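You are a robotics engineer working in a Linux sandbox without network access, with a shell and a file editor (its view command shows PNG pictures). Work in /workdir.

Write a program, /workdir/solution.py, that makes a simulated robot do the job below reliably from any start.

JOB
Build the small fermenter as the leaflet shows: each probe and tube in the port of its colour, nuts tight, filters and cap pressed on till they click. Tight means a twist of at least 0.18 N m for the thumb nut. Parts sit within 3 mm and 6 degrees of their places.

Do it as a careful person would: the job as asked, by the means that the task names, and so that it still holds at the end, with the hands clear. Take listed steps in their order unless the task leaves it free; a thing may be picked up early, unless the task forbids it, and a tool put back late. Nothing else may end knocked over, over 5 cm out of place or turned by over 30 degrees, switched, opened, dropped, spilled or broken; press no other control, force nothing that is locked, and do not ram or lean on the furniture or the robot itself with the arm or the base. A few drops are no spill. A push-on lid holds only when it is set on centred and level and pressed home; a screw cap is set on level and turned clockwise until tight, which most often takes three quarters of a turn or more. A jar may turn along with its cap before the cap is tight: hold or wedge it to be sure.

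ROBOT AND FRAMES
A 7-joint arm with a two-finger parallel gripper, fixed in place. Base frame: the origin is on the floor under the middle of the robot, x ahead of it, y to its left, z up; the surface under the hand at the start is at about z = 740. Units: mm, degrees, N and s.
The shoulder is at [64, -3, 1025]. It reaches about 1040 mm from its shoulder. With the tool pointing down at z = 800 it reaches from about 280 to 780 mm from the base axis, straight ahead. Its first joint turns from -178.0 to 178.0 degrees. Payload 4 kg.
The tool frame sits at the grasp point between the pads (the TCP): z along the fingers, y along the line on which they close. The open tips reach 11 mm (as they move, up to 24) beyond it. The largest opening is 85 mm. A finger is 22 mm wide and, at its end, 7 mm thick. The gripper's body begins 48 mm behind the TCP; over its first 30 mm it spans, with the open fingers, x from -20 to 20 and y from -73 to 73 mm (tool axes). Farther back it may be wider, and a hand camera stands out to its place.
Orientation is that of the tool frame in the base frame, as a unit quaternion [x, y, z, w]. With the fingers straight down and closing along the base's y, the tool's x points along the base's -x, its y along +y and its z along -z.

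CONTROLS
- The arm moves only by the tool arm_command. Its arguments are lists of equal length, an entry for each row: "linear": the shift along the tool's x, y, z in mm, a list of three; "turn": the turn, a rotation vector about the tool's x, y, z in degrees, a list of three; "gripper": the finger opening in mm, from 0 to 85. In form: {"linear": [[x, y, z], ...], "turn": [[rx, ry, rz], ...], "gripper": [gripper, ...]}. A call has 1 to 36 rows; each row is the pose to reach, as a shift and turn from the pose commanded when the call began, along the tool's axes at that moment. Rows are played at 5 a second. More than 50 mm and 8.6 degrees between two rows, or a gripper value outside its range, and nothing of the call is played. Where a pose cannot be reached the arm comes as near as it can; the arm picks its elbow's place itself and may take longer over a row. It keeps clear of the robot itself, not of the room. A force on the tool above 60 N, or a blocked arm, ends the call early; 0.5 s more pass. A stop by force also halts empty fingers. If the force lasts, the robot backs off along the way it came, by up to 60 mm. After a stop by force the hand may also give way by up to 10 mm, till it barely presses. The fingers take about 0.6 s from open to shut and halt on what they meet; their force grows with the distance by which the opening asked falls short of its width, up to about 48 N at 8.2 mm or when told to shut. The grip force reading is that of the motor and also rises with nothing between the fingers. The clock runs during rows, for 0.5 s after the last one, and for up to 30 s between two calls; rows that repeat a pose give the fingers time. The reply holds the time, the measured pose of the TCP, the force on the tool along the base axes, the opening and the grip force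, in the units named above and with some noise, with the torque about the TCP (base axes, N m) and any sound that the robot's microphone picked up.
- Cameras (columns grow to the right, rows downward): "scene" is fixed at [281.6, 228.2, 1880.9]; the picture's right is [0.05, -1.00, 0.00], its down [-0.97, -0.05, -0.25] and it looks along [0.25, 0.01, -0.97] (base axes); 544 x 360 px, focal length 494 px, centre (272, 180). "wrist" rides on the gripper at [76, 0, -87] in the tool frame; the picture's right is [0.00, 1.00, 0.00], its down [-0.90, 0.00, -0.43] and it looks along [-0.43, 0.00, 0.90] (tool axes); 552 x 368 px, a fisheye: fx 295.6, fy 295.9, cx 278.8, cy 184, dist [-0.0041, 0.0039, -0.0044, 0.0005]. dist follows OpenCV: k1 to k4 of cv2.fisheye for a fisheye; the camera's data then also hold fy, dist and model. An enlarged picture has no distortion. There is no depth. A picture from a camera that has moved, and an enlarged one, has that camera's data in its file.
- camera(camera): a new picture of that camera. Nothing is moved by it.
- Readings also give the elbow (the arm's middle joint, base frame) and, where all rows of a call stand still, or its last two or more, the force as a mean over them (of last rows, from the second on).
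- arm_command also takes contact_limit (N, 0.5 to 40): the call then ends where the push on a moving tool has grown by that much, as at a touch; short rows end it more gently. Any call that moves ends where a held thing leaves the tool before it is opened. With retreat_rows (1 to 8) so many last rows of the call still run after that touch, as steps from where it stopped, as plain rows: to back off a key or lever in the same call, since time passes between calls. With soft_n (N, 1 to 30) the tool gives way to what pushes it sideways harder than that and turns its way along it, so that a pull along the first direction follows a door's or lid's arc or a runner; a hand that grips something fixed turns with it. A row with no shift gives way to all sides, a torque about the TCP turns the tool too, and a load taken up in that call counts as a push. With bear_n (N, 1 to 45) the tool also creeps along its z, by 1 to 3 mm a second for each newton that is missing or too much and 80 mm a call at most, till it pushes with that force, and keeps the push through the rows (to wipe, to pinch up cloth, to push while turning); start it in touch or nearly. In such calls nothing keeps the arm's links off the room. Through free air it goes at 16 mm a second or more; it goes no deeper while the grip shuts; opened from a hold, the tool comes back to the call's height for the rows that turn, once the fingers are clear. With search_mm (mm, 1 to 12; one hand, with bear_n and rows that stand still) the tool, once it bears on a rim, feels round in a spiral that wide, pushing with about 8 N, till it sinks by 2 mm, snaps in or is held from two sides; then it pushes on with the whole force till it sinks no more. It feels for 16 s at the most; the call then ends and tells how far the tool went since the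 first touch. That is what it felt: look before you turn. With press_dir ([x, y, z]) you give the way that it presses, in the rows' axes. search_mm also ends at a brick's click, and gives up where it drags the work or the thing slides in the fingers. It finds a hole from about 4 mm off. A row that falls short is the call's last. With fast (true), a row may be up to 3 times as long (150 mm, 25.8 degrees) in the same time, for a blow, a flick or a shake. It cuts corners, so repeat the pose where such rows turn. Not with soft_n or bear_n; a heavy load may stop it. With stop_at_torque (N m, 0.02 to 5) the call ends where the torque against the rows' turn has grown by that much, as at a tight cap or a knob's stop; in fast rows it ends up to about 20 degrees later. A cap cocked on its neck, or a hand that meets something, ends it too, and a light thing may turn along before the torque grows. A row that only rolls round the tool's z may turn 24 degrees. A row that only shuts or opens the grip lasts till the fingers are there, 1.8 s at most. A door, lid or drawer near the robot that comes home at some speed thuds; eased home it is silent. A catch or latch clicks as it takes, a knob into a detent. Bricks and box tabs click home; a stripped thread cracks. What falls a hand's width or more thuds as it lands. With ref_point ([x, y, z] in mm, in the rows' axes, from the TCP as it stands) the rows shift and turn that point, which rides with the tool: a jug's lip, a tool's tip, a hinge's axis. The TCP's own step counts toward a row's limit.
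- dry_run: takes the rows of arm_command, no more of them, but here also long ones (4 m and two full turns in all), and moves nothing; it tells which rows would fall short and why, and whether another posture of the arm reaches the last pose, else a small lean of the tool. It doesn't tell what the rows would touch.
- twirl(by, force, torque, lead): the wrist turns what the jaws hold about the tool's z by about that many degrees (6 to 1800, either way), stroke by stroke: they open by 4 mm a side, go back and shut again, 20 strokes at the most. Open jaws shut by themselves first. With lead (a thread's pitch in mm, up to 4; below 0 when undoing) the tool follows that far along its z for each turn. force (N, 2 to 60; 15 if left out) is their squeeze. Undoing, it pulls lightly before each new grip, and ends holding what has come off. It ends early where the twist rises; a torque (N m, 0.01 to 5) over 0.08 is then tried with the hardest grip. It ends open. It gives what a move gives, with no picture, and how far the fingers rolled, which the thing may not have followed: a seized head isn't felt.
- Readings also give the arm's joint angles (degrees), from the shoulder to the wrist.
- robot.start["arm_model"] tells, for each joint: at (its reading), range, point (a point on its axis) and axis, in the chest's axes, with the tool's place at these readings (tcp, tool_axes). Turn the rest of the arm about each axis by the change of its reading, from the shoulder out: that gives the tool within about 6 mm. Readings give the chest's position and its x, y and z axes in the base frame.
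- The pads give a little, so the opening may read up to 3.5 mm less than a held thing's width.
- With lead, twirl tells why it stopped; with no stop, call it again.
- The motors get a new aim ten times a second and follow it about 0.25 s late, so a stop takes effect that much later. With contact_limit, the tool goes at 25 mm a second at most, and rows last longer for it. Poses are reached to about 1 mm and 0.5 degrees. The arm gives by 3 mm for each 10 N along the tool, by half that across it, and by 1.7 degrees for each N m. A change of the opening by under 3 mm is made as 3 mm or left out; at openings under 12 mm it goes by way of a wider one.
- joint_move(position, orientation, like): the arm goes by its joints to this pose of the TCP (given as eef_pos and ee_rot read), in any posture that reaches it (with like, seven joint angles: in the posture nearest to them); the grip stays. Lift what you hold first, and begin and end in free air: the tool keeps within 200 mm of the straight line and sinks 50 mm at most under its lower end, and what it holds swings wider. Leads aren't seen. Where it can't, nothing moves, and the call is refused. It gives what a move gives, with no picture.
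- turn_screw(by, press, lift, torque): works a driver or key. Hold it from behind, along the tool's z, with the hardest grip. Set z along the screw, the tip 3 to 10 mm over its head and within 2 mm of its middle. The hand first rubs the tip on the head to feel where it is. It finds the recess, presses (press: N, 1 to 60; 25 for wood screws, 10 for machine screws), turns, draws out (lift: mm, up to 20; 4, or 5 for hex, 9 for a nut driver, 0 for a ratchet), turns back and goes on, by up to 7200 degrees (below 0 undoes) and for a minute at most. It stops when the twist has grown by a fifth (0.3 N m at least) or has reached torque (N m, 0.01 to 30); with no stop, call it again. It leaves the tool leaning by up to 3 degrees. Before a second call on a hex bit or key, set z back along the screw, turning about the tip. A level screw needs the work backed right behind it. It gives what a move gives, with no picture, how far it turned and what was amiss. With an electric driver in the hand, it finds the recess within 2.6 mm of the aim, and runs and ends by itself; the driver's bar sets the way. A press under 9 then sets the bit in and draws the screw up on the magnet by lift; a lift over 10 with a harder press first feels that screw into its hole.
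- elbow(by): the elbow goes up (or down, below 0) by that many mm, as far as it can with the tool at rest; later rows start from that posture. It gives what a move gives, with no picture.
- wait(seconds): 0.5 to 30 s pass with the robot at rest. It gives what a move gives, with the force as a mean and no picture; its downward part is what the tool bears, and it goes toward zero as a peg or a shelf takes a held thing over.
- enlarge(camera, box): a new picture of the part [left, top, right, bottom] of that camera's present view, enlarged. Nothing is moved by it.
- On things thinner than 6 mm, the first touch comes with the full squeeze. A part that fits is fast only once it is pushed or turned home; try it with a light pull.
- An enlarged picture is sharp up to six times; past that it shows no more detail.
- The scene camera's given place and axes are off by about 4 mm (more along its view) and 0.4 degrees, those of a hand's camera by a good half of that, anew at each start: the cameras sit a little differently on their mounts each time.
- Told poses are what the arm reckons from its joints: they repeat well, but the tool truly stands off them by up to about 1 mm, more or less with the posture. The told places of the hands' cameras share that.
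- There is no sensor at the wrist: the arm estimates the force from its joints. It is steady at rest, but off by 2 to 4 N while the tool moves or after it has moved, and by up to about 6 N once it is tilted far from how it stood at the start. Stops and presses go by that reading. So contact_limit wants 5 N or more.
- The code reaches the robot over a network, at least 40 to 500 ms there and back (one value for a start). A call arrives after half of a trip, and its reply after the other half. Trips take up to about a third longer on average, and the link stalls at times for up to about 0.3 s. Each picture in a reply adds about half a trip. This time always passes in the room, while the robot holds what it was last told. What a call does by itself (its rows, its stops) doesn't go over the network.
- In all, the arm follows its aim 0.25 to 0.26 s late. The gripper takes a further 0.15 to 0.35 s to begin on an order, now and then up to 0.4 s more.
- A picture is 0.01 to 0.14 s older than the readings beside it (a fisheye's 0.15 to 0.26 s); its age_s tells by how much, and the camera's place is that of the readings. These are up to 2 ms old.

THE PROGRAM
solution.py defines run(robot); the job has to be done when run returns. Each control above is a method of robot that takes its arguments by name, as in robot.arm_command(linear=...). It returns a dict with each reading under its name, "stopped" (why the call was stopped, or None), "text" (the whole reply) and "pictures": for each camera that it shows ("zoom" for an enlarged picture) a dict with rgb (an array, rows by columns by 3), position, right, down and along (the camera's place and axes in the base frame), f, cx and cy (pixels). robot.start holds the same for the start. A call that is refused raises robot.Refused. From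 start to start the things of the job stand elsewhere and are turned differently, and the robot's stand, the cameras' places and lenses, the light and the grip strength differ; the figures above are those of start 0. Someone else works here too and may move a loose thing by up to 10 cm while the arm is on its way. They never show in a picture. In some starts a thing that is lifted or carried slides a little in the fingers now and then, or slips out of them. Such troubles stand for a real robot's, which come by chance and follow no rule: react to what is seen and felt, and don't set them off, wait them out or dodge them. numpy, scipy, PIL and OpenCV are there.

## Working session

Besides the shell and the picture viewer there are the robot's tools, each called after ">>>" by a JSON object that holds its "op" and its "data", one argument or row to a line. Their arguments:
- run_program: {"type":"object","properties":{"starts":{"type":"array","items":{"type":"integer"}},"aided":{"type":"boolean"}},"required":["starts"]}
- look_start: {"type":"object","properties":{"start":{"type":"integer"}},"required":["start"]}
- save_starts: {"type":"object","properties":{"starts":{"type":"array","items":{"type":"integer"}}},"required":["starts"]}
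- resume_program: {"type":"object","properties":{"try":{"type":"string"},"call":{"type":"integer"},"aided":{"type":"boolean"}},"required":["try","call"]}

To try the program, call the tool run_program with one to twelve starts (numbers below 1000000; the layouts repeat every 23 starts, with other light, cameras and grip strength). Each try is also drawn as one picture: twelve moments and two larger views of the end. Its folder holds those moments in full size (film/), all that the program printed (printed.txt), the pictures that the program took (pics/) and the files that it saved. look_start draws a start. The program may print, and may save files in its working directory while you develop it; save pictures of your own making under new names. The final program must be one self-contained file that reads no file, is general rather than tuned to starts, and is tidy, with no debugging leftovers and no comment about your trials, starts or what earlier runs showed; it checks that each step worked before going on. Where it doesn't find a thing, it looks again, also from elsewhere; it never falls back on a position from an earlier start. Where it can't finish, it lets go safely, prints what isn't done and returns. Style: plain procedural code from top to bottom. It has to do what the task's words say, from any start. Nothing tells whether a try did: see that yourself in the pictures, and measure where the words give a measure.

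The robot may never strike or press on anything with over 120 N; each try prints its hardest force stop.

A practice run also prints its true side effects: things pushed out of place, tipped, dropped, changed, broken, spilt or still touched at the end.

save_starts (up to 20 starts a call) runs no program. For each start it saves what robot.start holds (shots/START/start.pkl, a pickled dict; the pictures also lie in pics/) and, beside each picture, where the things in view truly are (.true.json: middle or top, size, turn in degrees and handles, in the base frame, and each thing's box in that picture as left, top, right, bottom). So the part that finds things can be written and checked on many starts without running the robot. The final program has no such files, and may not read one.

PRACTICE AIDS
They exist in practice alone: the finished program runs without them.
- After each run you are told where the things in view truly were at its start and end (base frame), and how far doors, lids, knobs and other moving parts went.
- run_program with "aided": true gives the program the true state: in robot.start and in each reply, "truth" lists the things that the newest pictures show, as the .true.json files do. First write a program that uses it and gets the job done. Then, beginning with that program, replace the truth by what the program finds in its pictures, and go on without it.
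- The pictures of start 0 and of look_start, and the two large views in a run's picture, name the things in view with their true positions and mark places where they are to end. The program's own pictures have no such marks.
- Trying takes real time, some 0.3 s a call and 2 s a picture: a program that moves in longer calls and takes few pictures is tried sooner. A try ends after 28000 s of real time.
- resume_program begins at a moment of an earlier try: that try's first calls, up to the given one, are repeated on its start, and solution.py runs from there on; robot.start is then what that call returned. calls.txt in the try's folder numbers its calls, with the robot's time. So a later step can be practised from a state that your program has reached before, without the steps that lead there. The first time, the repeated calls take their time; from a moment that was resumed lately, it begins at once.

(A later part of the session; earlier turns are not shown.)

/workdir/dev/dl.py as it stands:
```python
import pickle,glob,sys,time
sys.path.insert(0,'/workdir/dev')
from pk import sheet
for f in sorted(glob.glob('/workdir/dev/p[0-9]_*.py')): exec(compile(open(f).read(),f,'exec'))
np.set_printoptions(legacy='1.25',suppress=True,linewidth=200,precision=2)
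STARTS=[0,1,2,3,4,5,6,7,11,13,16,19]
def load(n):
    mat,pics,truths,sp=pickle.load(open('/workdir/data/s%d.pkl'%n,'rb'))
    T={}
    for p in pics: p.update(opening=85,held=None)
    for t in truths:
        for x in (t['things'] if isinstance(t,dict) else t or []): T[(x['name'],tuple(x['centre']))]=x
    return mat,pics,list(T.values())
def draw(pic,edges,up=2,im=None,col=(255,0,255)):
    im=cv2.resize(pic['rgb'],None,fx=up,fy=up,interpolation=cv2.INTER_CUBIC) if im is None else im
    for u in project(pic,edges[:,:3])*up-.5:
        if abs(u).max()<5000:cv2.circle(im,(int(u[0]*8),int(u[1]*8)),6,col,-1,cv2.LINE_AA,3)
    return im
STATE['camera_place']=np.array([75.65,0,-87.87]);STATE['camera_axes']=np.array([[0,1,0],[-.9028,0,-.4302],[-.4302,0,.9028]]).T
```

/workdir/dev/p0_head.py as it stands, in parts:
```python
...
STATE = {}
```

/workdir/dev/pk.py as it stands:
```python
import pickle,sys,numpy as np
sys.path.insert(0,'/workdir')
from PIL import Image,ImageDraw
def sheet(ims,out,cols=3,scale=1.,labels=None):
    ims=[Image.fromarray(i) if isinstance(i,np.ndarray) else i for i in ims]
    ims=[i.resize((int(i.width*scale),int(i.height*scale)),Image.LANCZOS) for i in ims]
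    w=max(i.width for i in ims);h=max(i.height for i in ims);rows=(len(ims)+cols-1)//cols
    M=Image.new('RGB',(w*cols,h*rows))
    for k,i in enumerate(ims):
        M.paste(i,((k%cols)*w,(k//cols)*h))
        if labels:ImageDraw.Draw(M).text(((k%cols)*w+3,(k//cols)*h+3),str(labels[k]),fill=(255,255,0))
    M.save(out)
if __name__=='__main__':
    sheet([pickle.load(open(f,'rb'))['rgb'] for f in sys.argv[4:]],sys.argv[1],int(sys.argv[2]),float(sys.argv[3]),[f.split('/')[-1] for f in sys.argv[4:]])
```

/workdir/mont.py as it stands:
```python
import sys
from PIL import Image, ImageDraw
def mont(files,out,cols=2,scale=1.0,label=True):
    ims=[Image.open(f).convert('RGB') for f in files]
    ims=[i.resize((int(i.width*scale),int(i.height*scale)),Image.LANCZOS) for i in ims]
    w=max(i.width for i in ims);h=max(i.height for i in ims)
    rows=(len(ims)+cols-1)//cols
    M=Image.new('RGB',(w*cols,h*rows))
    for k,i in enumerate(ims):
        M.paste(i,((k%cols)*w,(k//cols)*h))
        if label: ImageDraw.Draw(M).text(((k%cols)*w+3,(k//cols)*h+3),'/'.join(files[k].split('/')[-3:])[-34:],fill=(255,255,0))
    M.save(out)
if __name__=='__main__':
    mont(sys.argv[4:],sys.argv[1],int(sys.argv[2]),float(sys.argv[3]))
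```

```bash
cd /workdir && cut -c1-330 runs/022_start0/log.txt; cat runs/022_start0/printed.txt | tail -5
```

```text
[356 t651 w4230] [602.76 161.65 850.  ]
[359 t654 w4233]   fit f359_001 [567.11 164.62 791.  ] d [ 1.2  -0.44  0.  ] tilt [-0.39  0.07] yaw 140.1 s 0.60
[359 t654 w4233] red probe [565.92 165.06 791.  ] (array([567.11, 164.62, 791.  ]), array([[-0.77, -0.64, -0.01],
       [ 0.64, -0.77,  0.  ],
       [-0.01, -0.  ,  1.  ]]), 0.604516496616867)
[359 t654 w4233]   fit f359_002 [582.11 130.39 781.  ] d [ 0.73 -1.06  0.  ] tilt [0.05 0.56] yaw 19.8 s 0.69
[359 t654 w4233] harvest tube [581.38 131.45 781.  ] (array([582.11, 130.39, 781.  ]), array([[ 0.94, -0.34,  0.  ],
       [ 0.34,  0.94,  0.01],
       [-0.  , -0.01,  1.  ]]), 0.6882135507576691)
[359 t654 w4233]   fit f359_003 [619.15 128.17 791.  ] d [0.92 0.13 0.  ] tilt [-0.5   0.02] yaw 19.7 s 0.65
[359 t654 w4233] yellow probe [618.23 128.04 791.  ] (array([619.15, 128.17, 791.  ]), array([[ 0.94, -0.34, -0.01],
       [ 0.34,  0.94,  0.  ],
       [ 0.01, -0.  ,  1.  ]]), 0.6512121886536879)
[359 t654 w4233]   fit f359_004 [639.1  157.97 835.5 ] d [-0.5  -0.27  0.  ] tilt [0.84 0.13] yaw 29.6 s 0.63
[359 t654 w4233] condenser [639.6  158.24 835.5 ] (array([639.1 , 157.97, 835.5 ]), array([[ 0.87, -0.49,  0.01],
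       [ 0.49,  0.87,  0.  ],
       [-0.01,  0.01,  1.  ]]), 0.6321834886919008)
[359 t654 w4233]   fit f359_005 [624.68 191.45 791.  ] d [ 0.54 -0.4   0.  ] tilt [-0.34  0.09] yaw 99.7 s 0.56
[359 t654 w4233] purple probe [624.13 191.85 791.  ] (array([624.68, 191.45, 791.  ]), array([[-0.17, -0.99, -0.01],
       [ 0.99, -0.17,  0.  ],
       [-0.  , -0.01,  1.  ]]), 0.556891750932598)
[359 t654 w4233]   fit f359_006 [587.75 194.42 765.5 ] d [ 0.46 -0.84  0.  ] tilt [-0.16  0.23] yaw 159.9 s 0.69
[359 t654 w4233] sparger [587.29 195.26 765.5 ] (array([587.75, 194.42, 765.5 ]), array([[-0.94, -0.34, -0.  ],
       [ 0.34, -0.94,  0.  ],
       [-0.  ,  0.  ,  1.  ]]), 0.6860759663204197)
[359 t654 w4233]   fit f359_007 [603.36 161.26 850.  ] d [ 0.6  -0.39  0.  ] tilt [0. 0.] yaw 175.0 s 0.55
[359 t654 w4233] plate (array([603.36, 161.26, 850.  ]), array([[-1.  , -0.09,  0.  ],
       [ 0.09, -1.  ,  0.  ],
       [ 0.  ,  0.  ,  1.  ]]), 0.548064389248138)
[359 t654 w4233] plan_grip motor -> {'cost': 12.3, 'lean': 40.0, 'offset': (0, 0), 'take': 50.0, 'give': 310.0, 'fall': 0.0} 0.2s
[364 t663 w4239]   fit f364_008 [631.16 705.6  740.  ] d [ 0.73 -0.69  0.  ] tilt [0. 0.] yaw 0.0 s 0.74
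[366 t664 w4241]     arm_command {'contact_limit': 8.0} pos [625.  698.1 810.8] F [0.3, 0.9, -0.5] M [-0.18, 0.07, -0.13] op 52.4 
[368 t669 w4242] set_opening -> 37.6 1.1s
[368 t669 w4242] take motor -> True 9.3s
[369 t669 w4243]   fit f369_009 [631.25 705.46 740.21] d [-0.14  0.06  0.21] tilt [-0.08  0.03] yaw -0.1 s 0.89
[369 t669 w4243] check_load -> (True, array([-37.74,  -0.14,  60.24]), array([ 36.86,   0.15, -43.87])) 1.0s
[371 t671 w4246]   fit f371_010 [630.77 705.87 764.92] d [-0.33  0.07 -0.18] tilt [-0.09  0.05] yaw -0.1 s 0.89
[371 t671 w4246] check_load -> (True, array([-37.74,  -0.14,  60.24]), array([ 36.86,   0.15, -43.87])) 1.0s
[375 t680 w4255]   fit f375_011 [603.24 161.75 905.39] d [ 0.08 -0.2  -0.31] tilt [ 0.17 -0.15] yaw -99.6 s 0.83
[375 t680 w4255] check_load -> (True, array([-37.74,  -0.14,  60.24]), array([ 36.86,   0.15, -43.87])) 1.0s
[377 t682 w4262]     arm_command {'contact_limit': 8.0} pos [596.6 169.7 931.6] F [-0.3, -1.4, 0.9] M [0.14, -0.1, 0.17] op 37.6 stopped in row 14: the force on the tool changed by as much as was asked; the commanded pose now lies on the row's line, as far along as the tool got
[377 t686 w4262] reached False height -8.797551280540006 [602.96 162.16 861.2 ]
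[378 t687 w4266] rest -8.797551280540006 [-0.1, -1.5, 0.5] [-0.15, -1.48, 0.55]
[379 t687 w4274]     arm_command {'bear_n': 10, 'press_dir': [-0.643398655127751, -0.0021820642327641804, 0.7655281896674254]} pos [596.7 169.7 931.6] F [-1.4, -1.7, 7.0] M [0.04, 0.0, 0.18] op 37.6 
[379 t690 w4274] pressed motor 10 [603.   162.03 861.21] [-1.56, -1.83, 7.28] None ['stopped', 'text', 'clock', 'eef_pos', 'ee_rot', 'force', 'mean force', 'moment', 'opening', 'grip_force', 'joint angles', 'elbow', "joints allow a turn about the tool's z of", 'chest position', 'chest axes', 'truth', 'pictures']
[380 t690 w4285]     arm_command {'bear_n': 25, 'press_dir': [-0.6440018211928813, -0.0038865456874252746, 0.7650140842251676]} pos [596.7 169.7 931.3] F [-4.1, -2.4, 22.6] M [-0.13, -0.05, 0.21] op 37.6 
[380 t693 w4285] pressed motor 25 [603.99 161.73 861.04] [-4.15, -2.37, 21.21] None ['stopped', 'text', 'clock', 'eef_pos', 'ee_rot', 'force', 'mean force', 'moment', 'opening', 'grip_force', 'joint angles', 'elbow', "joints allow a turn about the tool's z of", 'chest position', 'chest axes', 'truth', 'pictures']
[382 t695 w4291] set_opening -> 44.0 5.7s
[388 t707 w4299]   fit f388_012 [603.06 161.8  740.  ] d [0.3  0.15 0.  ] tilt [0. 0.] yaw 174.4 s 0.47
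[388 t707 w4299] motor False [602.76 161.65 740.  ]
[388 t707 w4299] == checkpoint motor
[388 t707 w4301] plan_grip cap -> {'cost': 3.7, 'lean': -8.0, 'offset': (0, 0), 'take': 10.0, 'give': 240.0, 'fall': 0.0} 2.3s
[392 t716 w4306]   fit f392_013 [326.94  57.52 740.  ] d [ 0.2  -0.54  0.  ] tilt [0. 0.] yaw 0.0 s 0.61
[394 t718 w4308]     arm_command {'contact_limit': 8.0} pos [326.4  57.1 769.4] F [0.5, -0.5, -1.6] M [-0.02, -0.1, 0.06] op 31.6 
[396 t722 w4310] set_opening -> 16.8 1.0s
[396 t722 w4310] take cap -> True 8.7s
[397 t722 w4310]   fit f397_014 [326.75  57.09 739.09] d [-0.25 -0.09 -0.91] tilt [-0.06  0.01] yaw 0.0 s 0.53
[397 t722 w4310] check_load -> (True, array([ 4.39, -0.05, 29.27]), array([ -7.94,   0.24, -56.75])) 0.9s
[399 t724 w4313]   fit f399_015 [326.97  56.98 764.44] d [-0.24 -0.4  -0.96] tilt [-0.23  0.24] yaw 0.0 s 0.51
[399 t724 w4313] check_load -> (True, array([ 4.39, -0.05, 29.27]), array([ -7.94,   0.24, -56.75])) 0.9s
[403 t735 w4325]   fit f403_016 [581.62 131.12 908.77] d [ 0.26 -0.3  -1.04] tilt [ 0.01 -0.14] yaw -129.6 s 0.50
[403 t735 w4325] check_load -> (True, array([ 4.39, -0.05, 29.27]), array([ -7.94,   0.24, -56.75])) 1.3s
[405 t736 w4330]     arm_command {'contact_limit': 8.0} pos [581.9 131.8 918.5] F [-0.9, 0.4, 3.8] M [-0.07, -0.18, 0.05] op 16.8 
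[405 t738 w4330] reached True height 0.9018776079993813 [581.74 131.5  888.9 ]
[406 t740 w4337] rest 0.9018776079993813 [-0.4, 0.5, 3.9] [-0.45, 0.49, 3.79]
[408 t740 w4348]     arm_command {'bear_n': 10, 'press_dir': [0.13852008727249454, -0.004173641066868242, 0.9903508298286346]} pos [582.8 132.2 918.5] F [-0.6, 1.0, 9.5] M [-0.03, -0.17, 0.04] op 16.8 
[408 t742 w4348] pressed cap 10 [582.71 132.01 888.9 ] [-0.66, 0.64, 8.84] None ['stopped', 'text', 'clock', 'eef_pos', 'ee_rot', 'force', 'mean force', 'moment', 'opening', 'grip_force', 'joint angles', 'elbow', "joints allow a turn about the tool's z of", 'chest position', 'chest axes', 'truth', 'pictures']
[409 t742 w4357]     arm_command {'bear_n': 20, 'press_dir': [0.14124683873791327, -0.0010132026095462862, 0.9899738905481388]} pos [583.1 132.3 917.1] F [-2.6, 0.7, 19.6] M [-0.08, 0.19, 0.08] op 16.8 heard: snap
[409 t744 w4357] pressed cap 20 [583.09 132.08 887.5 ] [-2.29, 0.64, 18.03] None ['stopped', 'text', 'clock', 'eef_pos', 'ee_rot', 'force', 'mean force', 'moment', 'opening', 'grip_force', 'joint angles', 'elbow', "joints allow a turn about the tool's z of", 'chest position', 'chest axes', 'heard', 'truth', 'pictures']
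[410 t744 w4367]     arm_command {'bear_n': 30, 'press_dir': [0.1419628931326617, 0.0017125631595091562, 0.9898704986516311]} pos [583.5 132.9 912.1] F [-5.8, -1.0, 29.3] M [-0.07, 0.01, 0.09] op 16.4 
[410 t747 w4367] pressed cap 30 [583.73 132.75 882.5 ] [-4.75, -0.72, 26.85] None ['stopped', 'text', 'clock', 'eef_pos', 'ee_rot', 'force', 'mean force', 'moment', 'opening', 'grip_force', 'joint angles', 'elbow', "joints allow a turn about the tool's z of", 'chest position', 'chest axes', 'truth', 'pictures']
[411 t747 w4377]     arm_command {'bear_n': 40, 'press_dir': [0.14791752746466685, 0.0075193310636611985, 0.9889711142035922]} pos [583.5 133.  908.9] F [-9.3, -0.5, 39.3] M [-0.14, -0.01, 0.15] op 17.2 
[411 t749 w4377] pressed cap 40 [583.78 132.88 879.3 ] [-8.8, -0.84, 37.79] None ['stopped', 'text', 'clock', 'eef_pos', 'ee_rot', 'force', 'mean force', 'moment', 'opening', 'grip_force', 'joint angles', 'elbow', "joints allow a turn about the tool's z of", 'chest position', 'chest axes', 'truth', 'pictures']
[413 t752 w4386] set_opening -> 22.8 7.3s
[414 t753 w4387] == checkpoint cap
[414 t753 w4387] plan_grip white filter -> {'cost': 3.4, 'lean': 25.0, 'offset': (0, 0), 'take': 50.0, 'give': 0.0, 'fall': 0.0} 0.2s
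[419 t765 w4394]   fit f419_017 [565.42 627.12 740.  ] d [1.23 0.4  0.  ] tilt [0. 0.] yaw 0.0 s 0.74
[421 t767 w4395]     arm_command {'contact_limit': 8.0} pos [562.8 623.9 774.2] F [-0.5, -1.1, 0.4] M [0.03, -0.22, 0.07] op 46.0 
[423 t770 w4396] set_opening -> 31.6 0.8s
[423 t770 w4396] take white filter -> True 9.3s
[424 t770 w4397]   fit f424_018 [565.31 627.11 739.52] d [-0.15  0.02 -0.48] tilt [0.24 0.22] yaw 0.0 s 0.68
[424 t770 w4397] check_load -> (True, array([-11.04,   0.02,  33.47]), array([ 24.23,  -0.08, -51.93])) 1.0s
[426 t773 w4400]   fit f426_019 [565.33 626.93 763.97] d [-0.13 -0.26 -0.73] tilt [0.32 0.32] yaw 0.0 s 0.65
[426 t773 w4400] check_load -> (True, array([-11.04,   0.02,  33.47]), array([ 24.23,  -0.08, -51.93])) 0.9s
[430 t779 w4407]   fit f430_020 [639.11 158.13 942.63] d [ 0.05 -0.03 -0.89] tilt [ 0.01 -0.01] yaw -50.1 s 0.63
[430 t779 w4407] check_load -> (True, array([-11.04,   0.02,  33.47]), array([ 24.23,  -0.08, -51.93])) 1.0s
[432 t781 w4413]     arm_command {'contact_limit': 8.0} pos [635.7 158.3 958.1] F [0.6, -0.6, 2.4] M [-0.1, 0.02, 0.07] op 31.6 
[432 t783 w4413] reached True height 1.6208939221008904 [640.02 158.35 923.12]
[433 t784 w4419] rest 1.5208939221008677 [0.6, -0.7, 2.5] [0.6, -0.6, 2.48]
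[435 t784 w4431]     arm_command {'bear_n': 10, 'press_dir': [-0.4227918415680768, 0.0013362017664667325, 0.9062258401018556]} pos [636.6 158.7 958. ] F [-0.4, -1.2, 9.9] M [-0.14, 0.07, 0.06] op 31.6 
[435 t786 w4431] pressed white filter 10 [641.14 158.82 923.05] [-0.5, -1.16, 8.73] None ['stopped', 'text', 'clock', 'eef_pos', 'ee_rot', 'force', 'mean force', 'moment', 'opening', 'grip_force', 'joint angles', 'elbow', "joints allow a turn about the tool's z of", 'chest position', 'chest axes', 'truth', 'pictures']
[436 t786 w4441]     arm_command {'bear_n': 20, 'press_dir': [-0.4329376655769053, 0.0039003393295216687, 0.9014154231418136]} pos [637.  158.7 957.7] F [-3.5, -2.2, 20.0] M [-0.14, -0.02, 0.06] op 31.6 
[436 t789 w4441] pressed white filter 20 [641.9  158.96 922.8 ] [-3.28, -1.92, 18.51] None ['stopped', 'text', 'clock', 'eef_pos', 'ee_rot', 'force', 'mean force', 'moment', 'opening', 'grip_force', 'joint angles', 'elbow', "joints allow a turn about the tool's z of", 'chest position', 'chest axes', 'truth', 'pictures']
[437 t789 w4453]     arm_command {'bear_n': 30, 'press_dir': [-0.4420898560519564, 0.008244169794305664, 0.8969328809004399]} pos [638.9 158.7 956.6] F [-4.9, -1.1, 29.6] M [-0.22, -0.3, 0.05] op 31.6 heard: snap
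[437 t791 w4453] pressed white filter 30 [644.31 159.03 921.77] [-4.97, -1.38, 27.78] None ['stopped', 'text', 'clock', 'eef_pos', 'ee_rot', 'force', 'mean force', 'moment', 'opening', 'grip_force', 'joint angles', 'elbow', "joints allow a turn about the tool's z of", 'chest position', 'chest axes', 'heard', 'truth', 'pictures']
[438 t791 w4464]     arm_command {'bear_n': 40, 'press_dir': [-0.45508350624170885, 0.01019242351180412, 0.8903904294463797]} pos [639.2 159.2 942. ] F [-2.8, -2.9, 30.6] M [-0.15, -0.34, 0.02] op 31.2 
[438 t793 w4464] pressed white filter 40 [644.61 159.55 907.17] [-3.45, -2.09, 33.4] None ['stopped', 'text', 'clock', 'eef_pos', 'ee_rot', 'force', 'mean force', 'moment', 'opening', 'grip_force', 'joint angles', 'elbow', "joints allow a turn about the tool's z of", 'chest position', 'chest axes', 'truth', 'pictures']
[440 t795 w4471] set_opening -> 37.6 5.5s
[441 t796 w4472] == checkpoint white filter
[441 t796 w4473] plan_grip blue filter -> {'cost': 2.2, 'lean': 10.0, 'offset': (0, 0), 'take': 50.0, 'give': 110.0, 'fall': 0.0} 1.7s
[446 t805 w4479]   fit f446_021 [458.56 494.14 740.  ] d [-0.25 -0.53  0.  ] tilt [0. 0.] yaw 0.0 s 0.68
[448 t806 w4481]     arm_command {'contact_limit': 8.0} pos [458.4 494.4 774.3] F [-0.8, 0.5, 0.5] M [-0.15, -0.12, 0.01] op 40.4 
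[450 t811 w4482] set_opening -> 25.6 1.1s
[450 t811 w4482] take blue filter -> True 9.0s
[451 t811 w4484]   fit f451_022 [458.35 493.92 739.82] d [-0.37 -0.09 -0.18] tilt [ 0.05 -0.06] yaw 0.0 s 0.60
[451 t811 w4484] check_load -> (True, array([-6.42, -0.04, 34.2 ]), array([ 10.02,   0.15, -56.42])) 1.2s
[453 t813 w4487]   fit f453_023 [458.01 493.68 764.61] d [-0.31 -0.33 -0.49] tilt [ 0.02 -0.06] yaw 0.0 s 0.57
[453 t813 w4487] check_load -> (True, array([-6.42, -0.04, 34.2 ]), array([ 10.02,   0.15, -56.42])) 1.2s
[457 t822 w4497]   fit f457_024 [587.23 194.18 909.3 ] d [-0.3  -0.64 -0.31] tilt [0.15 0.94] yaw 60.0 s 0.54
[457 t822 w4497] check_load -> (True, array([-6.42, -0.04, 34.2 ]), array([ 10.02,   0.15, -56.42])) 1.3s
[459 t824 w4503]     arm_command {'contact_limit': 8.0} pos [588.  195.8 923.1] F [-0.3, 0.2, 2.8] M [-0.04, -0.11, 0.12] op 25.6 
[459 t826 w4503] reached True height 0.8027872985776412 [588.23 195.33 888.3 ]
[460 t827 w4509] rest 0.8027872985776412 [-0.2, 0.3, 2.6] [-0.24, 0.22, 2.64]
[462 t827 w4521]     arm_command {'bear_n': 10, 'press_dir': [-0.17481168399734237, -0.0025775877940811473, 0.9845985126838135]} pos [588.2 196.2 922.9] F [-1.0, -0.3, 9.7] M [-0.05, -0.06, 0.12] op 25.6 
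[462 t830 w4521] pressed blue filter 10 [588.57 195.8  888.1 ] [-1.01, -0.26, 8.77] None ['stopped', 'text', 'clock', 'eef_pos', 'ee_rot', 'force', 'mean force', 'moment', 'opening', 'grip_force', 'joint angles', 'elbow', "joints allow a turn about the tool's z of", 'chest position', 'chest axes', 'truth', 'pictures']
[463 t830 w4530]     arm_command {'bear_n': 20, 'press_dir': [-0.17034983983741955, -0.00730573168221664, 0.9853565640680297]} pos [588.1 195.9 922. ] F [-5.2, -1.1, 20.3] M [-0.25, -0.08, -0.04] op 25.6 heard: snap
[463 t832 w4530] pressed blue filter 20 [588.47 195.5  887.2 ] [-4.57, -1.1, 18.46] None ['stopped', 'text', 'clock', 'eef_pos', 'ee_rot', 'force', 'mean force', 'moment', 'opening', 'grip_force', 'joint angles', 'elbow', "joints allow a turn about the tool's z of", 'chest position', 'chest axes', 'heard', 'truth', 'pictures']
[464 t832 w4540]     arm_command {'bear_n': 30, 'press_dir': [-0.17034983983741955, -0.00730573168221664, 0.9853565640680297]} pos [588.3 196.1 921.8] F [-6.6, -2.0, 28.9] M [-0.3, -0.04, -0.04] op 25.6 
[464 t834 w4540] pressed blue filter 30 [588.86 195.74 887.01] [-7.28, -2.04, 28.39] None ['stopped', 'text', 'clock', 'eef_pos', 'ee_rot', 'force', 'mean force', 'moment', 'opening', 'grip_force', 'joint angles', 'elbow', "joints allow a turn about the tool's z of", 'chest position', 'chest axes', 'truth', 'pictures']
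[465 t834 w4549]     arm_command {'bear_n': 40, 'press_dir': [-0.16937616031942387, -0.012853691339545684, 0.9854676549407377]} pos [589.3 196.6 909.6] F [-6.3, -2.8, 33.7] M [-0.08, 0.07, -0.1] op 25.6 
[465 t836 w4549] pressed blue filter 40 [589.93 196.45 874.8 ] [-6.95, -3.06, 34.25] None ['stopped', 'text', 'clock', 'eef_pos', 'ee_rot', 'force', 'mean force', 'moment', 'opening', 'grip_force', 'joint angles', 'elbow', "joints allow a turn about the tool's z of", 'chest position', 'chest axes', 'truth', 'pictures']
[467 t838 w4558] set_opening -> 32.0 6.7s
[468 t840 w4559] == checkpoint blue filter
[473 t850 w4565]   fit f473_025 [603.09 161.89 740.  ] d [0.33 0.24 0.  ] tilt [0. 0.] yaw 174.7 s 0.37
[473 t850 w4565] end False [602.76 161.65 740.  ]
```

```bash
cd /workdir/runs/022_start0 && ls *.jpg && python ../../mont.py /workdir/m.png 4 0.7 g_motor.jpg g_cap0.jpg g_cap.jpg g_whi0.jpg g_whi.jpg g_blu0.jpg g_blu.jpg $(ls f*.jpg | tail -1)
```

```text
f359_001.jpg
f359_002.jpg
f359_003.jpg
f359_004.jpg
f359_005.jpg
f359_006.jpg
f359_007.jpg
f364_008.jpg
f369_009.jpg
f371_010.jpg
f375_011.jpg
f388_012.jpg
f392_013.jpg
f397_014.jpg
f399_015.jpg
f403_016.jpg
f419_017.jpg
f424_018.jpg
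f426_019.jpg
f430_020.jpg
f446_021.jpg
f451_022.jpg
f453_023.jpg
f457_024.jpg
f473_025.jpg
g_blu.jpg
g_blu0.jpg
g_cap.jpg
g_cap0.jpg
g_motor.jpg
g_whi.jpg
g_whi0.jpg
```

View /workdir/m.png

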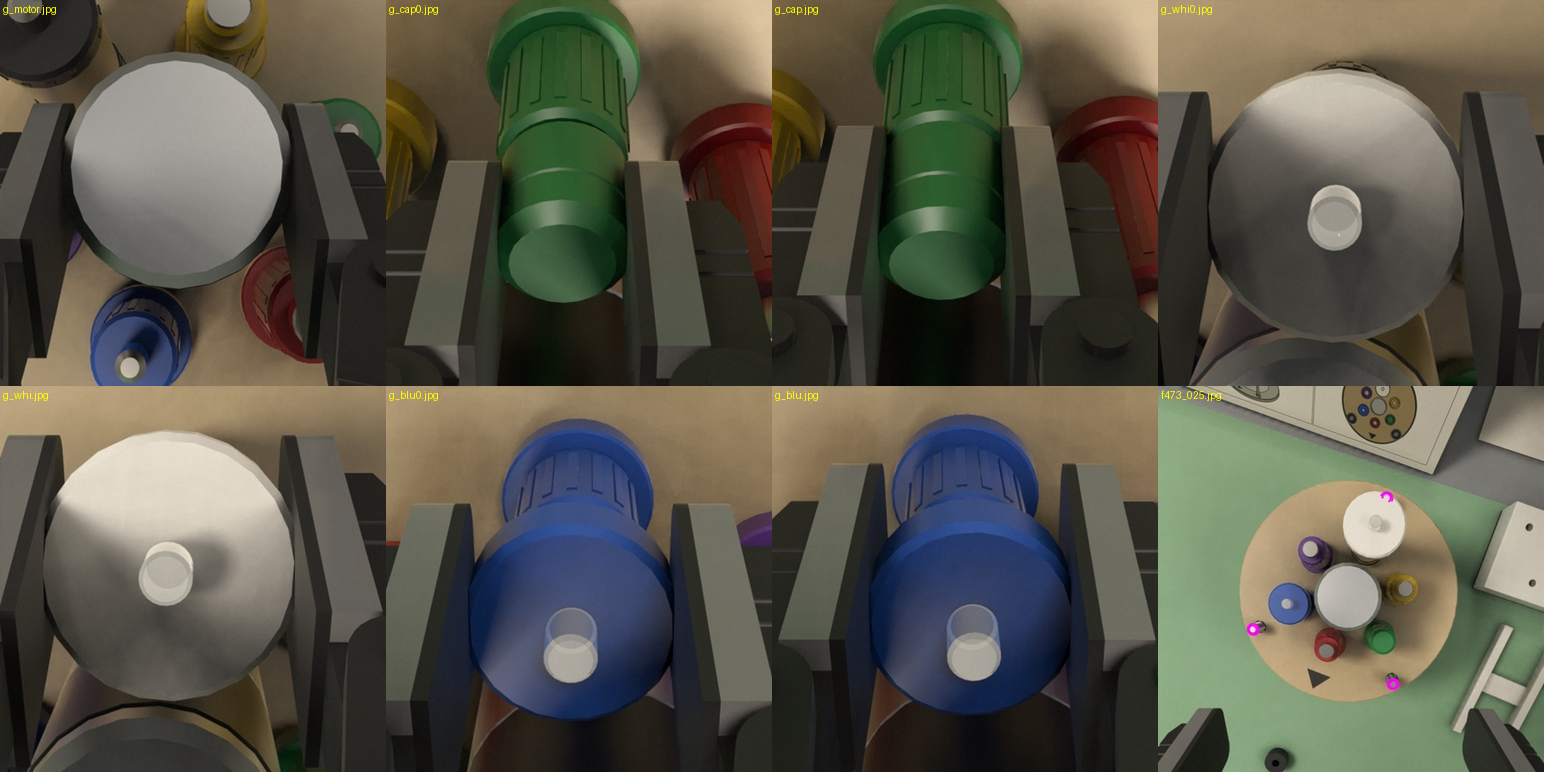

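```bash
cd /workdir
for n in 016 017 018 019 020; do echo "#### $n"; sed -n '/^def review/,$p' runs/${n}_start0/solution.py | tail -n +3; done
```

```text
#### 016
def side(name,p,r=30):
    pic=snap(p,r);cv2.imwrite('g%03d_%s.jpg'%(DEV['calls'],name),pic['rgb'][...,::-1]);A=STATE['frame'].T
    log('cam',A@(pic['told'][0]-STATE['position']),STATE['position'])
def run(robot):
    robot=Spy(robot);restore(robot)
    v=the('vessel')
    seat=at(v,polar(72,50,120))
    t=simple('nut',seat,16,leans=(0,),over=0,release=False)
    side('on',seat+10*UP);side('on',seat+10*UP);checkpoint('nuton')
    for i in range(3):
        r=note(robot.twirl(by=360,force=20,torque=0.25,lead=1.25));adopt_reading();log(r['text'].replace('\n',' | '))
        side('tw',seat+10*UP)
#### 017
def short(r): return ' | '.join(l for l in r['text'].split('\n') if l.split(':')[0] not in('force','opening','grip_force','elbow','chest position','chest axes'))
def run(robot):
    robot=Spy(robot);restore(robot);adopt_reading()
    v=the('vessel')
    seat=at(v,polar(72,50,120))
    t0=time.time()
    for i in range(3):
        r=note(robot.twirl(by=1800,force=20,torque=0.26,lead=1.0));adopt_reading();log(short(r),time.time()-t0,list(r.keys()))
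        if r['stopped'] or r.get('fingers rolled',0)<1700:break
    STATE['opening']=38.
    pic=snap(seat+10*UP,30);cv2.imwrite('g1.jpg',pic['rgb'][...,::-1]);checkpoint('tight')
    set_opening(10)
    p,F=STATE['aim'],STATE['aim_frame']
    for a in range(1,7):
        move(p,spin(-1.5*a)@F,rest=3);log(a,STATE['reading']['moment'],bearing(STATE['frame'][:,0])-bearing(F[:,0]))
        if abs(STATE['reading']['moment'][2])>.45:break
    set_opening(38)
    STATE['held'].update(where='fitted',foot=seat);STATE['held']=None
    move(STATE['aim']+30*UP);review('nut',120)
#### 018
def roll(degrees, **options):
    count = int(np.ceil(abs(degrees) / 23.0))
    turns = [[0.0, 0.0, degrees * (i + 1) / count] for i in range(count)]
    reply = note(STATE["robot"].arm_command(linear=[[0.0] * 3] * count, turn=turns, gripper=[STATE["opening"]] * count, **options))
    STATE["aim_frame"] = STATE["aim_frame"] @ spin(degrees)
    if reply["stopped"]:
        STATE["aim_frame"] = STATE["aim_frame"] @ spin(bearing(STATE["aim_frame"].T @ STATE["frame"][:, 0]))
    return reply
def run(robot):
    robot=Spy(robot);restore(robot);adopt_reading()
    v=the('vessel')
    seat=at(v,polar(72,50,120))
    r=note(robot.twirl(by=720,force=20,torque=0.26,lead=1.0));adopt_reading();log(r['text'].split('\n')[-4:])
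    STATE['held'].update(where='fitted',foot=seat);STATE['held']=None;STATE['opening']=38.
    move(STATE['aim']+30*UP);review('nut',120);checkpoint('nut1')
    seat=at(v,polar(72,310,120))
    t=simple('nut',seat,16,leans=(0,),over=0,release=False)
    h=height_over(seat);out=bearing(seat-SHOULDER);p=STATE['aim'].copy();p[:2]=seat[:2]
    for i in range(10):
        set_opening(33);hd=wrap(bearing(STATE['aim_frame'][:,0])-out)
        move(p-.4*UP,hand_frame(hd+out,0),opening=33)
        roll(hd-150);set_opening(16)
        r=roll(300,stop_at_torque=.25);log('q',r['joint angles'],STATE['position']-p)
        p=p-300/360*UP;h-=300/360
        if r['stopped']:break
    log('h',h)
    r=note(robot.twirl(by=360,force=20,torque=0.26,lead=1.0));adopt_reading();log(r['text'].split('\n')[-4:])
    STATE['held'].update(where='fitted',foot=seat);STATE['held']=None;STATE['opening']=38.
    move(STATE['aim']+30*UP);review('nut',120);checkpoint('nut2')
#### 019
def roll(degrees, **options):
    count = int(np.ceil(abs(degrees) / 23.0))
    turns = [[0.0, 0.0, degrees * (i + 1) / count] for i in range(count)]
    reply = note(STATE["robot"].arm_command(linear=[[0.0] * 3] * count, turn=turns, gripper=[STATE["opening"]] * count, **options))
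    STATE["aim_frame"] = STATE["aim_frame"] @ spin(degrees)
    if reply["stopped"]:
        STATE["aim_frame"] = STATE["aim_frame"] @ spin(bearing(STATE["aim_frame"].T @ STATE["frame"][:, 0]))
    return reply
def run(robot):
    robot=Spy(robot);restore(robot);adopt_reading()
    v=the('vessel')
    seat=at(v,polar(72,310,120))
    t=simple('nut',seat,16,leans=(0,),over=0,release=False)
    h=height_over(seat);out=bearing(seat-SHOULDER);p=STATE['aim'].copy();p[:2]=seat[:2]
    for i in range(10):
        set_opening(33);hd=wrap(bearing(STATE['aim_frame'][:,0])-out)
        move(p-.4*UP,hand_frame(hd+out,0),opening=33)
        roll(hd-150);set_opening(16)
        r=roll(300,stop_at_torque=.25);log('q',r['joint angles'],STATE['position']-p)
        p=p-1.04*UP;h-=1.04
        if r['stopped']:break
    log('h',h)
    r=note(robot.twirl(by=360,force=20,torque=0.26,lead=1.25));adopt_reading();log(r['text'].split('\n')[-3:])
    STATE['held'].update(where='fitted',foot=seat);STATE['held']=None;STATE['opening']=38.
    move(STATE['aim']+30*UP);review('nut',120);checkpoint('nut2')
#### 020
def roll(degrees, **options):
    count = int(np.ceil(abs(degrees) / 23.0))
    turns = [[0.0, 0.0, degrees * (i + 1) / count] for i in range(count)]
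    reply = note(STATE["robot"].arm_command(linear=[[0.0] * 3] * count, turn=turns, gripper=[STATE["opening"]] * count, **options))
    STATE["aim_frame"] = STATE["aim_frame"] @ spin(degrees)
    if reply["stopped"]:
        STATE["aim_frame"] = STATE["aim_frame"] @ spin(bearing(STATE["aim_frame"].T @ STATE["frame"][:, 0]))
    return reply
def run(robot):
    robot=Spy(robot);restore(robot);adopt_reading()
    v=the('vessel')
    seat=at(v,polar(72,310,120));out=bearing(seat-SHOULDER)
    def pose(h): return grip_pose('nut',seat,out+h,15,(0,0))
    p,F=pose(-50);travel(p+25*UP,F,opening=34.);move(p,step=6.);set_opening(16)
    def arc(a,b,step=8.,**o):
        n=int(np.ceil(abs(b-a)/step));P=[pose(a+(b-a)*(i+1)/n) for i in range(n)];A=STATE['aim_frame']
        r=note(robot.arm_command(linear=[(A.T@(p-STATE['aim'])).tolist() for p,F in P],turn=[Rotation.from_matrix(A.T@F).as_rotvec(degrees=True).tolist() for p,F in P],gripper=[STATE['opening']]*n,**o))
        STATE['aim'],STATE['aim_frame']=P[-1]
        if r['stopped']:adopt_reading()
        return r
    arc(-50,60)
    for a in range(60,-80,-10):
        arc(a,a-10,5.);r=STATE['reading'];log(a-10,r['moment'],r['force'],'%.1f'%wrap(bearing(STATE['frame'][:,0])-out),'SOUND' if 'sound' in r['text'] else '')
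    set_opening(34);move(STATE['aim']+30*UP)
    p,F=grip_pose('nut',seat,out,0,(0,0));move(p+30*UP,F);move(p,step=6.)
    for tq in (.5,.8,1.2):
        r=note(robot.twirl(by=90,force=40,torque=tq,lead=1.25));adopt_reading();log(tq,r['moment'],r['text'].split('\n')[-3:])
```

```bash
cd /workdir && cut -c1-260 runs/020_start0/log.txt | grep -v set_opening | tail -42; echo; cut -c1-260 runs/019_start0/log.txt | grep -v set_opening | tail -22
```

```text
[320 t803 w7757] 50 [-0.25, 0.13, -0.07] [2.2, 1.8, -0.7] 50.0 
[321 t804 w7761] 40 [-0.15, -0.18, 0.08] [1.4, 0.2, -1.1] 40.1 
[322 t805 w7765] 30 [-0.31, -0.21, 0.08] [0.5, 1.2, 0.7] 30.0 
[323 t806 w7770] 20 [-0.24, -0.14, -0.07] [0.6, 1.0, 0.4] 20.0 
[324 t807 w7774] 10 [-0.06, -0.06, 0.03] [0.0, -1.0, 0.1] 10.0 
[325 t808 w7778] 0 [-0.1, -0.16, 0.0] [-0.2, -0.8, 0.0] -0.2 
[326 t809 w7782] -10 [-0.14, -0.13, 0.13] [0.6, -1.1, -0.2] -10.0 
[327 t810 w7785] -20 [0.01, -0.44, 0.22] [-1.4, -0.8, -1.9] -19.7 
[328 t812 w7789] -30 [-0.03, -0.38, 0.31] [-0.8, -0.9, -1.0] -29.7 
[329 t812 w7793] -40 [-0.34, -0.14, 0.37] [-0.2, -0.4, 0.8] -39.2 
[330 t814 w7796] -50 [-0.47, -0.09, 0.3] [0.6, 0.4, -1.7] -49.4 
[331 t815 w7799] -60 [-0.01, -0.27, 0.1] [-0.8, -1.2, -0.4] -59.6 
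[332 t816 w7802] -70 [-0.09, -0.38, 0.32] [-0.6, 1.1, -0.6] -69.3 
[333 t817 w7805] -80 [0.27, -0.24, 0.35] [-0.6, -1.0, -0.6] -79.2 
[338 t824 w7848]     twirl {'by': 90, 'force': 40, 'torque': 0.5, 'lead': 1.25} pos [561.8 221.  888.7] F [-1.0, 1.0, -2.7] M [-0.21, -0.33, 0.0] op 38.0 fingers rolled: 11.0 | strokes: 2 | stopped: the twist at the wrist rose to the torque asked for
[338 t836 w7848] 0.5 [-0.21, -0.33, 0.0] ['fingers rolled: 11.0', 'strokes: 2', 'stopped: the twist at the wrist rose to the torque asked for']
[339 t836 w7876]     twirl {'by': 90, 'force': 40, 'torque': 0.8, 'lead': 1.25} pos [561.9 221.2 888.5] F [-0.8, -0.2, 0.0] M [0.0, -0.18, -0.09] op 38.4 fingers rolled: 90.0 | strokes: 2
[339 t846 w7876] 0.8 [0.0, -0.18, -0.09] ['chest axes: [[1.0, 0.0, 0.0], [0.0, 1.0, 0.0], [0.0, 0.0, 1.0]]', 'fingers rolled: 90.0', 'strokes: 2']
[340 t846 w7901]     twirl {'by': 90, 'force': 40, 'torque': 1.2, 'lead': 1.25} pos [562.1 221.1 888.4] F [-0.1, -0.1, -1.1] M [-0.07, -0.14, -0.04] op 38.4 fingers rolled: 90.0 | strokes: 2
[340 t855 w7901] 1.2 [-0.07, -0.14, -0.04] ['chest axes: [[1.0, 0.0, 0.0], [0.0, 1.0, 0.0], [0.0, 0.0, 1.0]]', 'fingers rolled: 90.0', 'strokes: 2']

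[271 t654 w7090]     arm_command {'stop_at_torque': 0.25} pos [561.7 220.4 892.3] F [0.3, -1.3, -1.0] M [0.12, -0.06, -0.06] op 25.6 
[271 t662 w7090] q [54.2, 51.2, 61.7, 79.3, -44.9, 75.7, -117.4] [-0.18 -0.52 -1.9 ]
[276 t671 w7116]     arm_command {'stop_at_torque': 0.25} pos [562.1 220.8 891.2] F [1.4, 1.2, -2.6] M [0.32, -0.01, -0.09] op 25.6 
[276 t678 w7116] q [54.7, 52.1, 63.3, 79.3, -46.5, 76.5, -116.1] [ 0.22 -0.12 -1.96]
[281 t687 w7146]     arm_command {'stop_at_torque': 0.25} pos [562.5 221.4 890.3] F [0.4, 1.8, -1.2] M [0.19, -0.17, 0.02] op 25.6 
[281 t695 w7146] q [54.1, 51.4, 61.6, 79.3, -45.3, 75.4, -117.4] [ 0.62  0.48 -1.82]
[286 t704 w7169]     arm_command {'stop_at_torque': 0.25} pos [562.2 221.  889.9] F [-0.9, 0.9, -1.0] M [0.13, -0.09, -0.03] op 25.6 
[286 t709 w7169] q [58.1, 58.9, 76.7, 79.7, -57.0, 84.1, -110.2] [ 0.32  0.08 -1.18]
[291 t717 w7199]     arm_command {'stop_at_torque': 0.25} pos [562.2 221.  888.3] F [0.5, 3.1, -1.0] M [-0.03, -0.03, -0.14] op 25.6 
[291 t725 w7199] q [54.7, 52.2, 63.1, 79.7, -46.7, 75.9, -116.0] [ 0.32  0.08 -1.74]
[296 t734 w7235]     arm_command {'stop_at_torque': 0.25} pos [562.  220.9 887.5] F [-0.1, 0.3, -2.9] M [0.05, -0.07, -0.01] op 25.6 
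[296 t741 w7235] q [56.7, 55.6, 70.0, 79.7, -52.0, 79.7, -112.9] [ 0.12 -0.02 -1.5 ]
[301 t751 w7266]     arm_command {'stop_at_torque': 0.25} pos [562.  221.  886.3] F [0.2, 1.9, -1.4] M [0.19, 0.11, 0.05] op 25.2 
[301 t756 w7266] q [54.7, 52.4, 63.1, 79.8, -46.7, 75.7, -116.0] [ 0.12  0.08 -1.66]
[306 t764 w7285]     arm_command {'stop_at_torque': 0.25} pos [562.  221.  886.1] F [0.0, 0.4, -1.0] M [0.03, -0.23, -0.32] op 25.2 stopped in row 3: the torque grew by the amount asked; the commanded pose is now the measured one
[306 t766 w7285] q [0.8, 48.3, -44.7, 77.0, 34.2, 68.4, 89.8] [ 0.12  0.08 -0.82]
[306 t766 w7285] h -1.219084131696782
[307 t766 w7314]     twirl {'by': 360, 'force': 20, 'torque': 0.26, 'lead': 1.25} pos [562.2 221.  886.2] F [-0.5, 0.5, -0.3] M [-0.1, -0.24, 0.05] op 38.0 fingers rolled: 1.0 | strokes: 2 | stopped: the twist at the wrist rose to the torque asked for
[307 t777 w7314] ['fingers rolled: 1.0', 'strokes: 2', 'stopped: the twist at the wrist rose to the torque asked for']
[313 t788 w7322]   fit f313_005 [602.92 160.96 740.  ] d [ 0.16 -0.69  0.  ] tilt [0. 0.] yaw 175.0 s 0.56
[313 t788 w7322] nut False [602.76 161.65 740.  ]
[313 t788 w7322] == checkpoint nut2
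```

```bash
cd /workdir && python - <<'E'
import json,glob
S={}
for f in glob.glob('shots/*/pics/*.true.json')+glob.glob('shots/*/*.true.json'):
    d=json.load(open(f))
    for t in (d['things'] if isinstance(d,dict) else d):
        S.setdefault(t['name'],set()).add((tuple(t['size']),t['centre'][2]) if 'size' in t else None)
for k,v in S.items(): print(k,v)
E
cd runs/021_start0 && python ../../mont.py /workdir/m.png 3 1.0 f229_004.jpg f297_016.jpg f321_020.jpg f339_023.jpg f343_024.jpg f286_013.jpg
```

```text
fermenter vessel {((170.0, 170.0, 136.0), 808.0)}
stirrer shaft {((8.0, 8.0, 134.0), 812.0)}
impeller {((44.0, 39.0, 18.0), 749.0)}
spacer sleeve {((18.0, 17.0, 20.0), 750.0)}
gasket ring {((134.0, 134.0, 5.0), 754.0)}
head plate {((165.0, 165.0, 32.0), 756.0)}
air sparger {((18.0, 18.0, 131.0), 811.0)}
harvest tube {((18.0, 18.0, 116.0), 803.0)}
acidity probe {((18.0, 18.0, 112.0), 801.0)}
oxygen probe {((18.0, 18.0, 112.0), 801.0)}
temperature probe {((18.0, 18.0, 112.0), 801.0)}
exhaust condenser {((23.0, 23.0, 95.0), 793.0)}
stirrer motor {((38.0, 38.0, 72.0), 776.0)}
thumb nut {((26.0, 26.0, 15.0), 747.0)}
```

View /workdir/m.png

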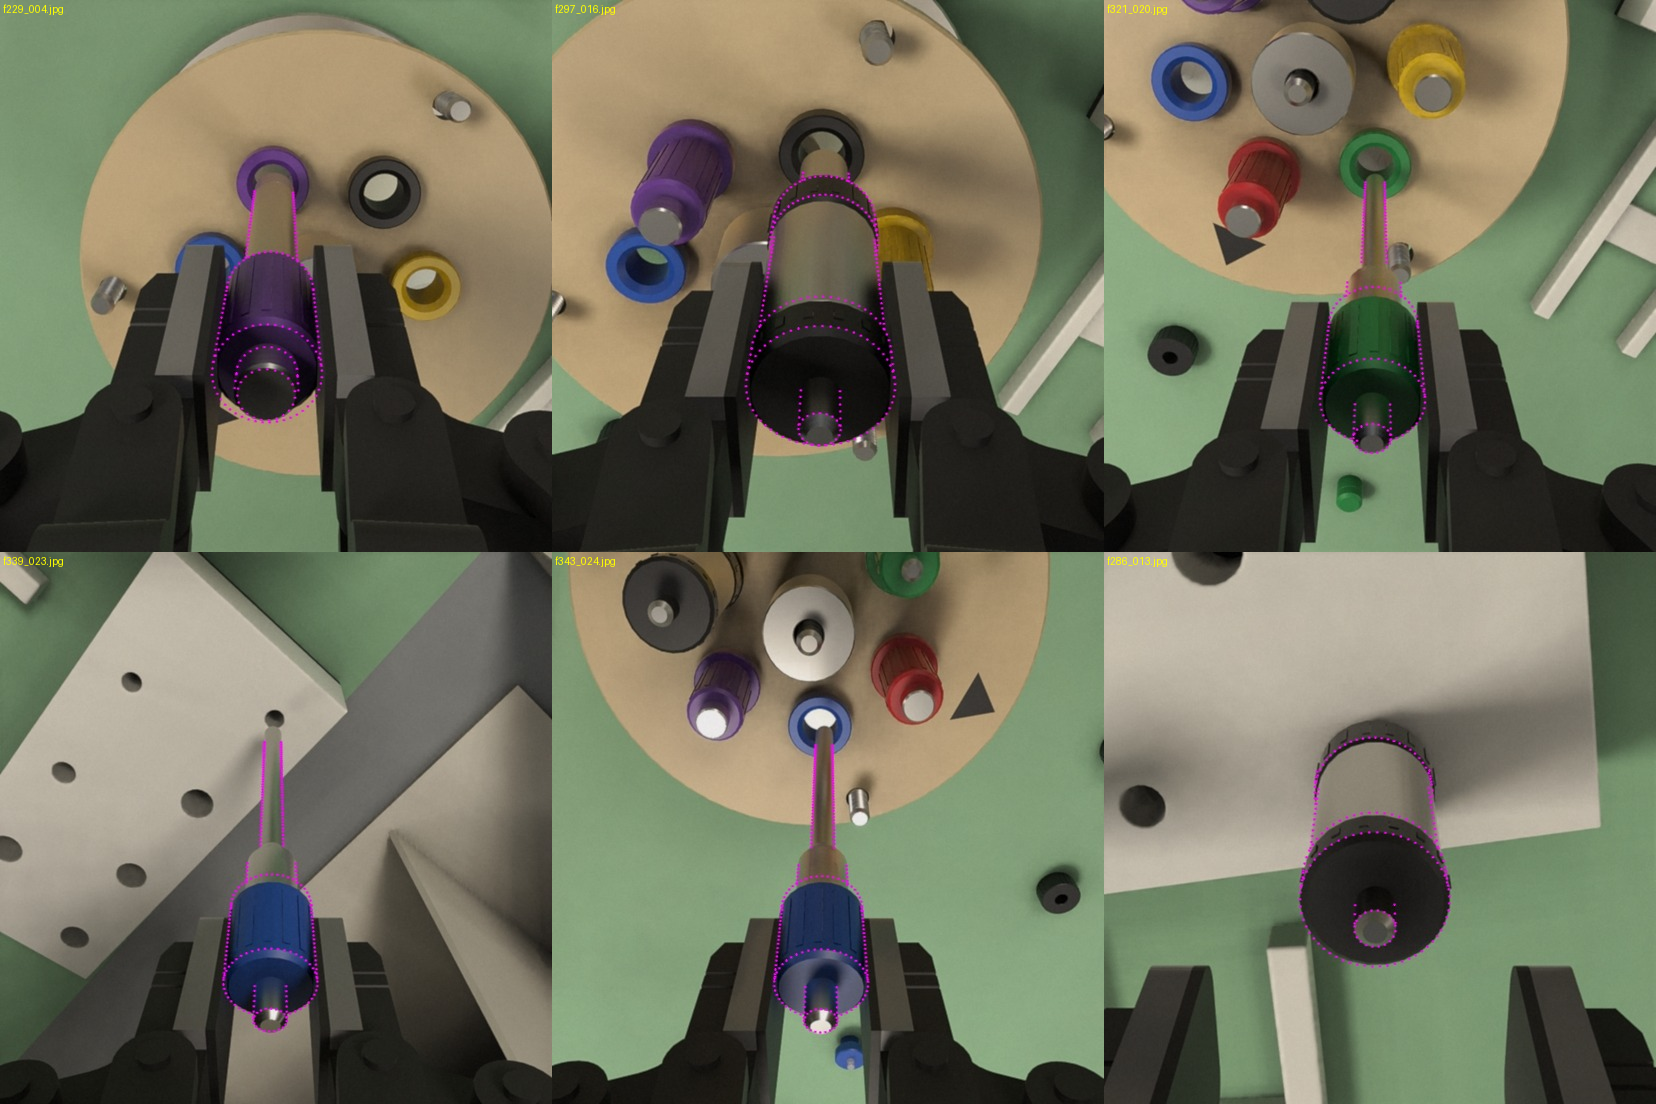

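```bash
cd /workdir && cat >> dev/dl.py <<'E'
def q(run,n):
    p=pickle.load(open(glob.glob('/workdir/runs/%03d_*/q%03d.pkl'%(run,n))[0],'rb'));p['rgb']=cv2.imdecode(p['rgb'],1);return p
def use(p):
    STATE.update(things=p['things'],white=p['white'],position=p['tcp'],frame=p['F'],correction=p['corr'])
E
cat > /tmp/a.py <<'E'
exec(open('/workdir/dev/dl.py').read())
ims=[]
for r,n,box in [(21,225,(170,120,390,460)),(21,271,(170,120,390,460)),(21,293,(170,120,390,460)),(21,317,(170,120,390,460)),(21,339,(170,150,390,490))]:
    p=q(r,n);im=p['rgb'][box[1]:box[3],box[0]:box[2]].astype(np.float32)
    im=255*(im/255)**0.6
    ims.append(cv2.resize(im,None,fx=1.7,fy=2.6,interpolation=cv2.INTER_CUBIC))
cv2.imwrite('/workdir/m.png',np.hstack(ims)[...,::-1].clip(0,255))
E
python /tmp/a.py; ls runs/01[2-9]_start0/q*.pkl runs/022_start0/q*.pkl | tr '\n' ' ' | sed 's/runs\///g;s/_start0//g;s/.pkl//g'
```

```text
012/q003 012/q007 012/q010 012/q013 012/q016 012/q019 012/q022 012/q025 012/q028 012/q031 012/q034 012/q038 012/q042 012/q045 012/q049 012/q052 012/q056 012/q060 012/q065 012/q070 012/q072 012/q076 012/q086 013/q091 013/q096 013/q098 013/q102 013/q112 013/q117 013/q122 013/q124 013/q128 013/q138 013/q143 013/q148 013/q150 013/q154 013/q164 014/q168 014/q173 014/q175 014/q179 014/q189 014/q193 014/q198 014/q200 014/q204 014/q214 016/q218 016/q223 016/q225 016/q229 016/q233 016/q234 016/q236 016/q238 016/q240 017/q242 017/q256 018/q248 019/q252 019/q257 019/q259 019/q263 019/q313 022/q359 022/q364 022/q369 022/q371 022/q375 022/q381 022/q388 022/q392 022/q397 022/q399 022/q403 022/q407 022/q412 022/q419 022/q424 022/q426 022/q430 022/q434 022/q439 022/q446 022/q451 022/q453 022/q457 022/q461 022/q466 022/q473 [ WARN:0@0.384] global loadsave.cpp:1063 imwrite_ Unsupported depth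 image for selected encoder is fallbacked to CV_8U.
```

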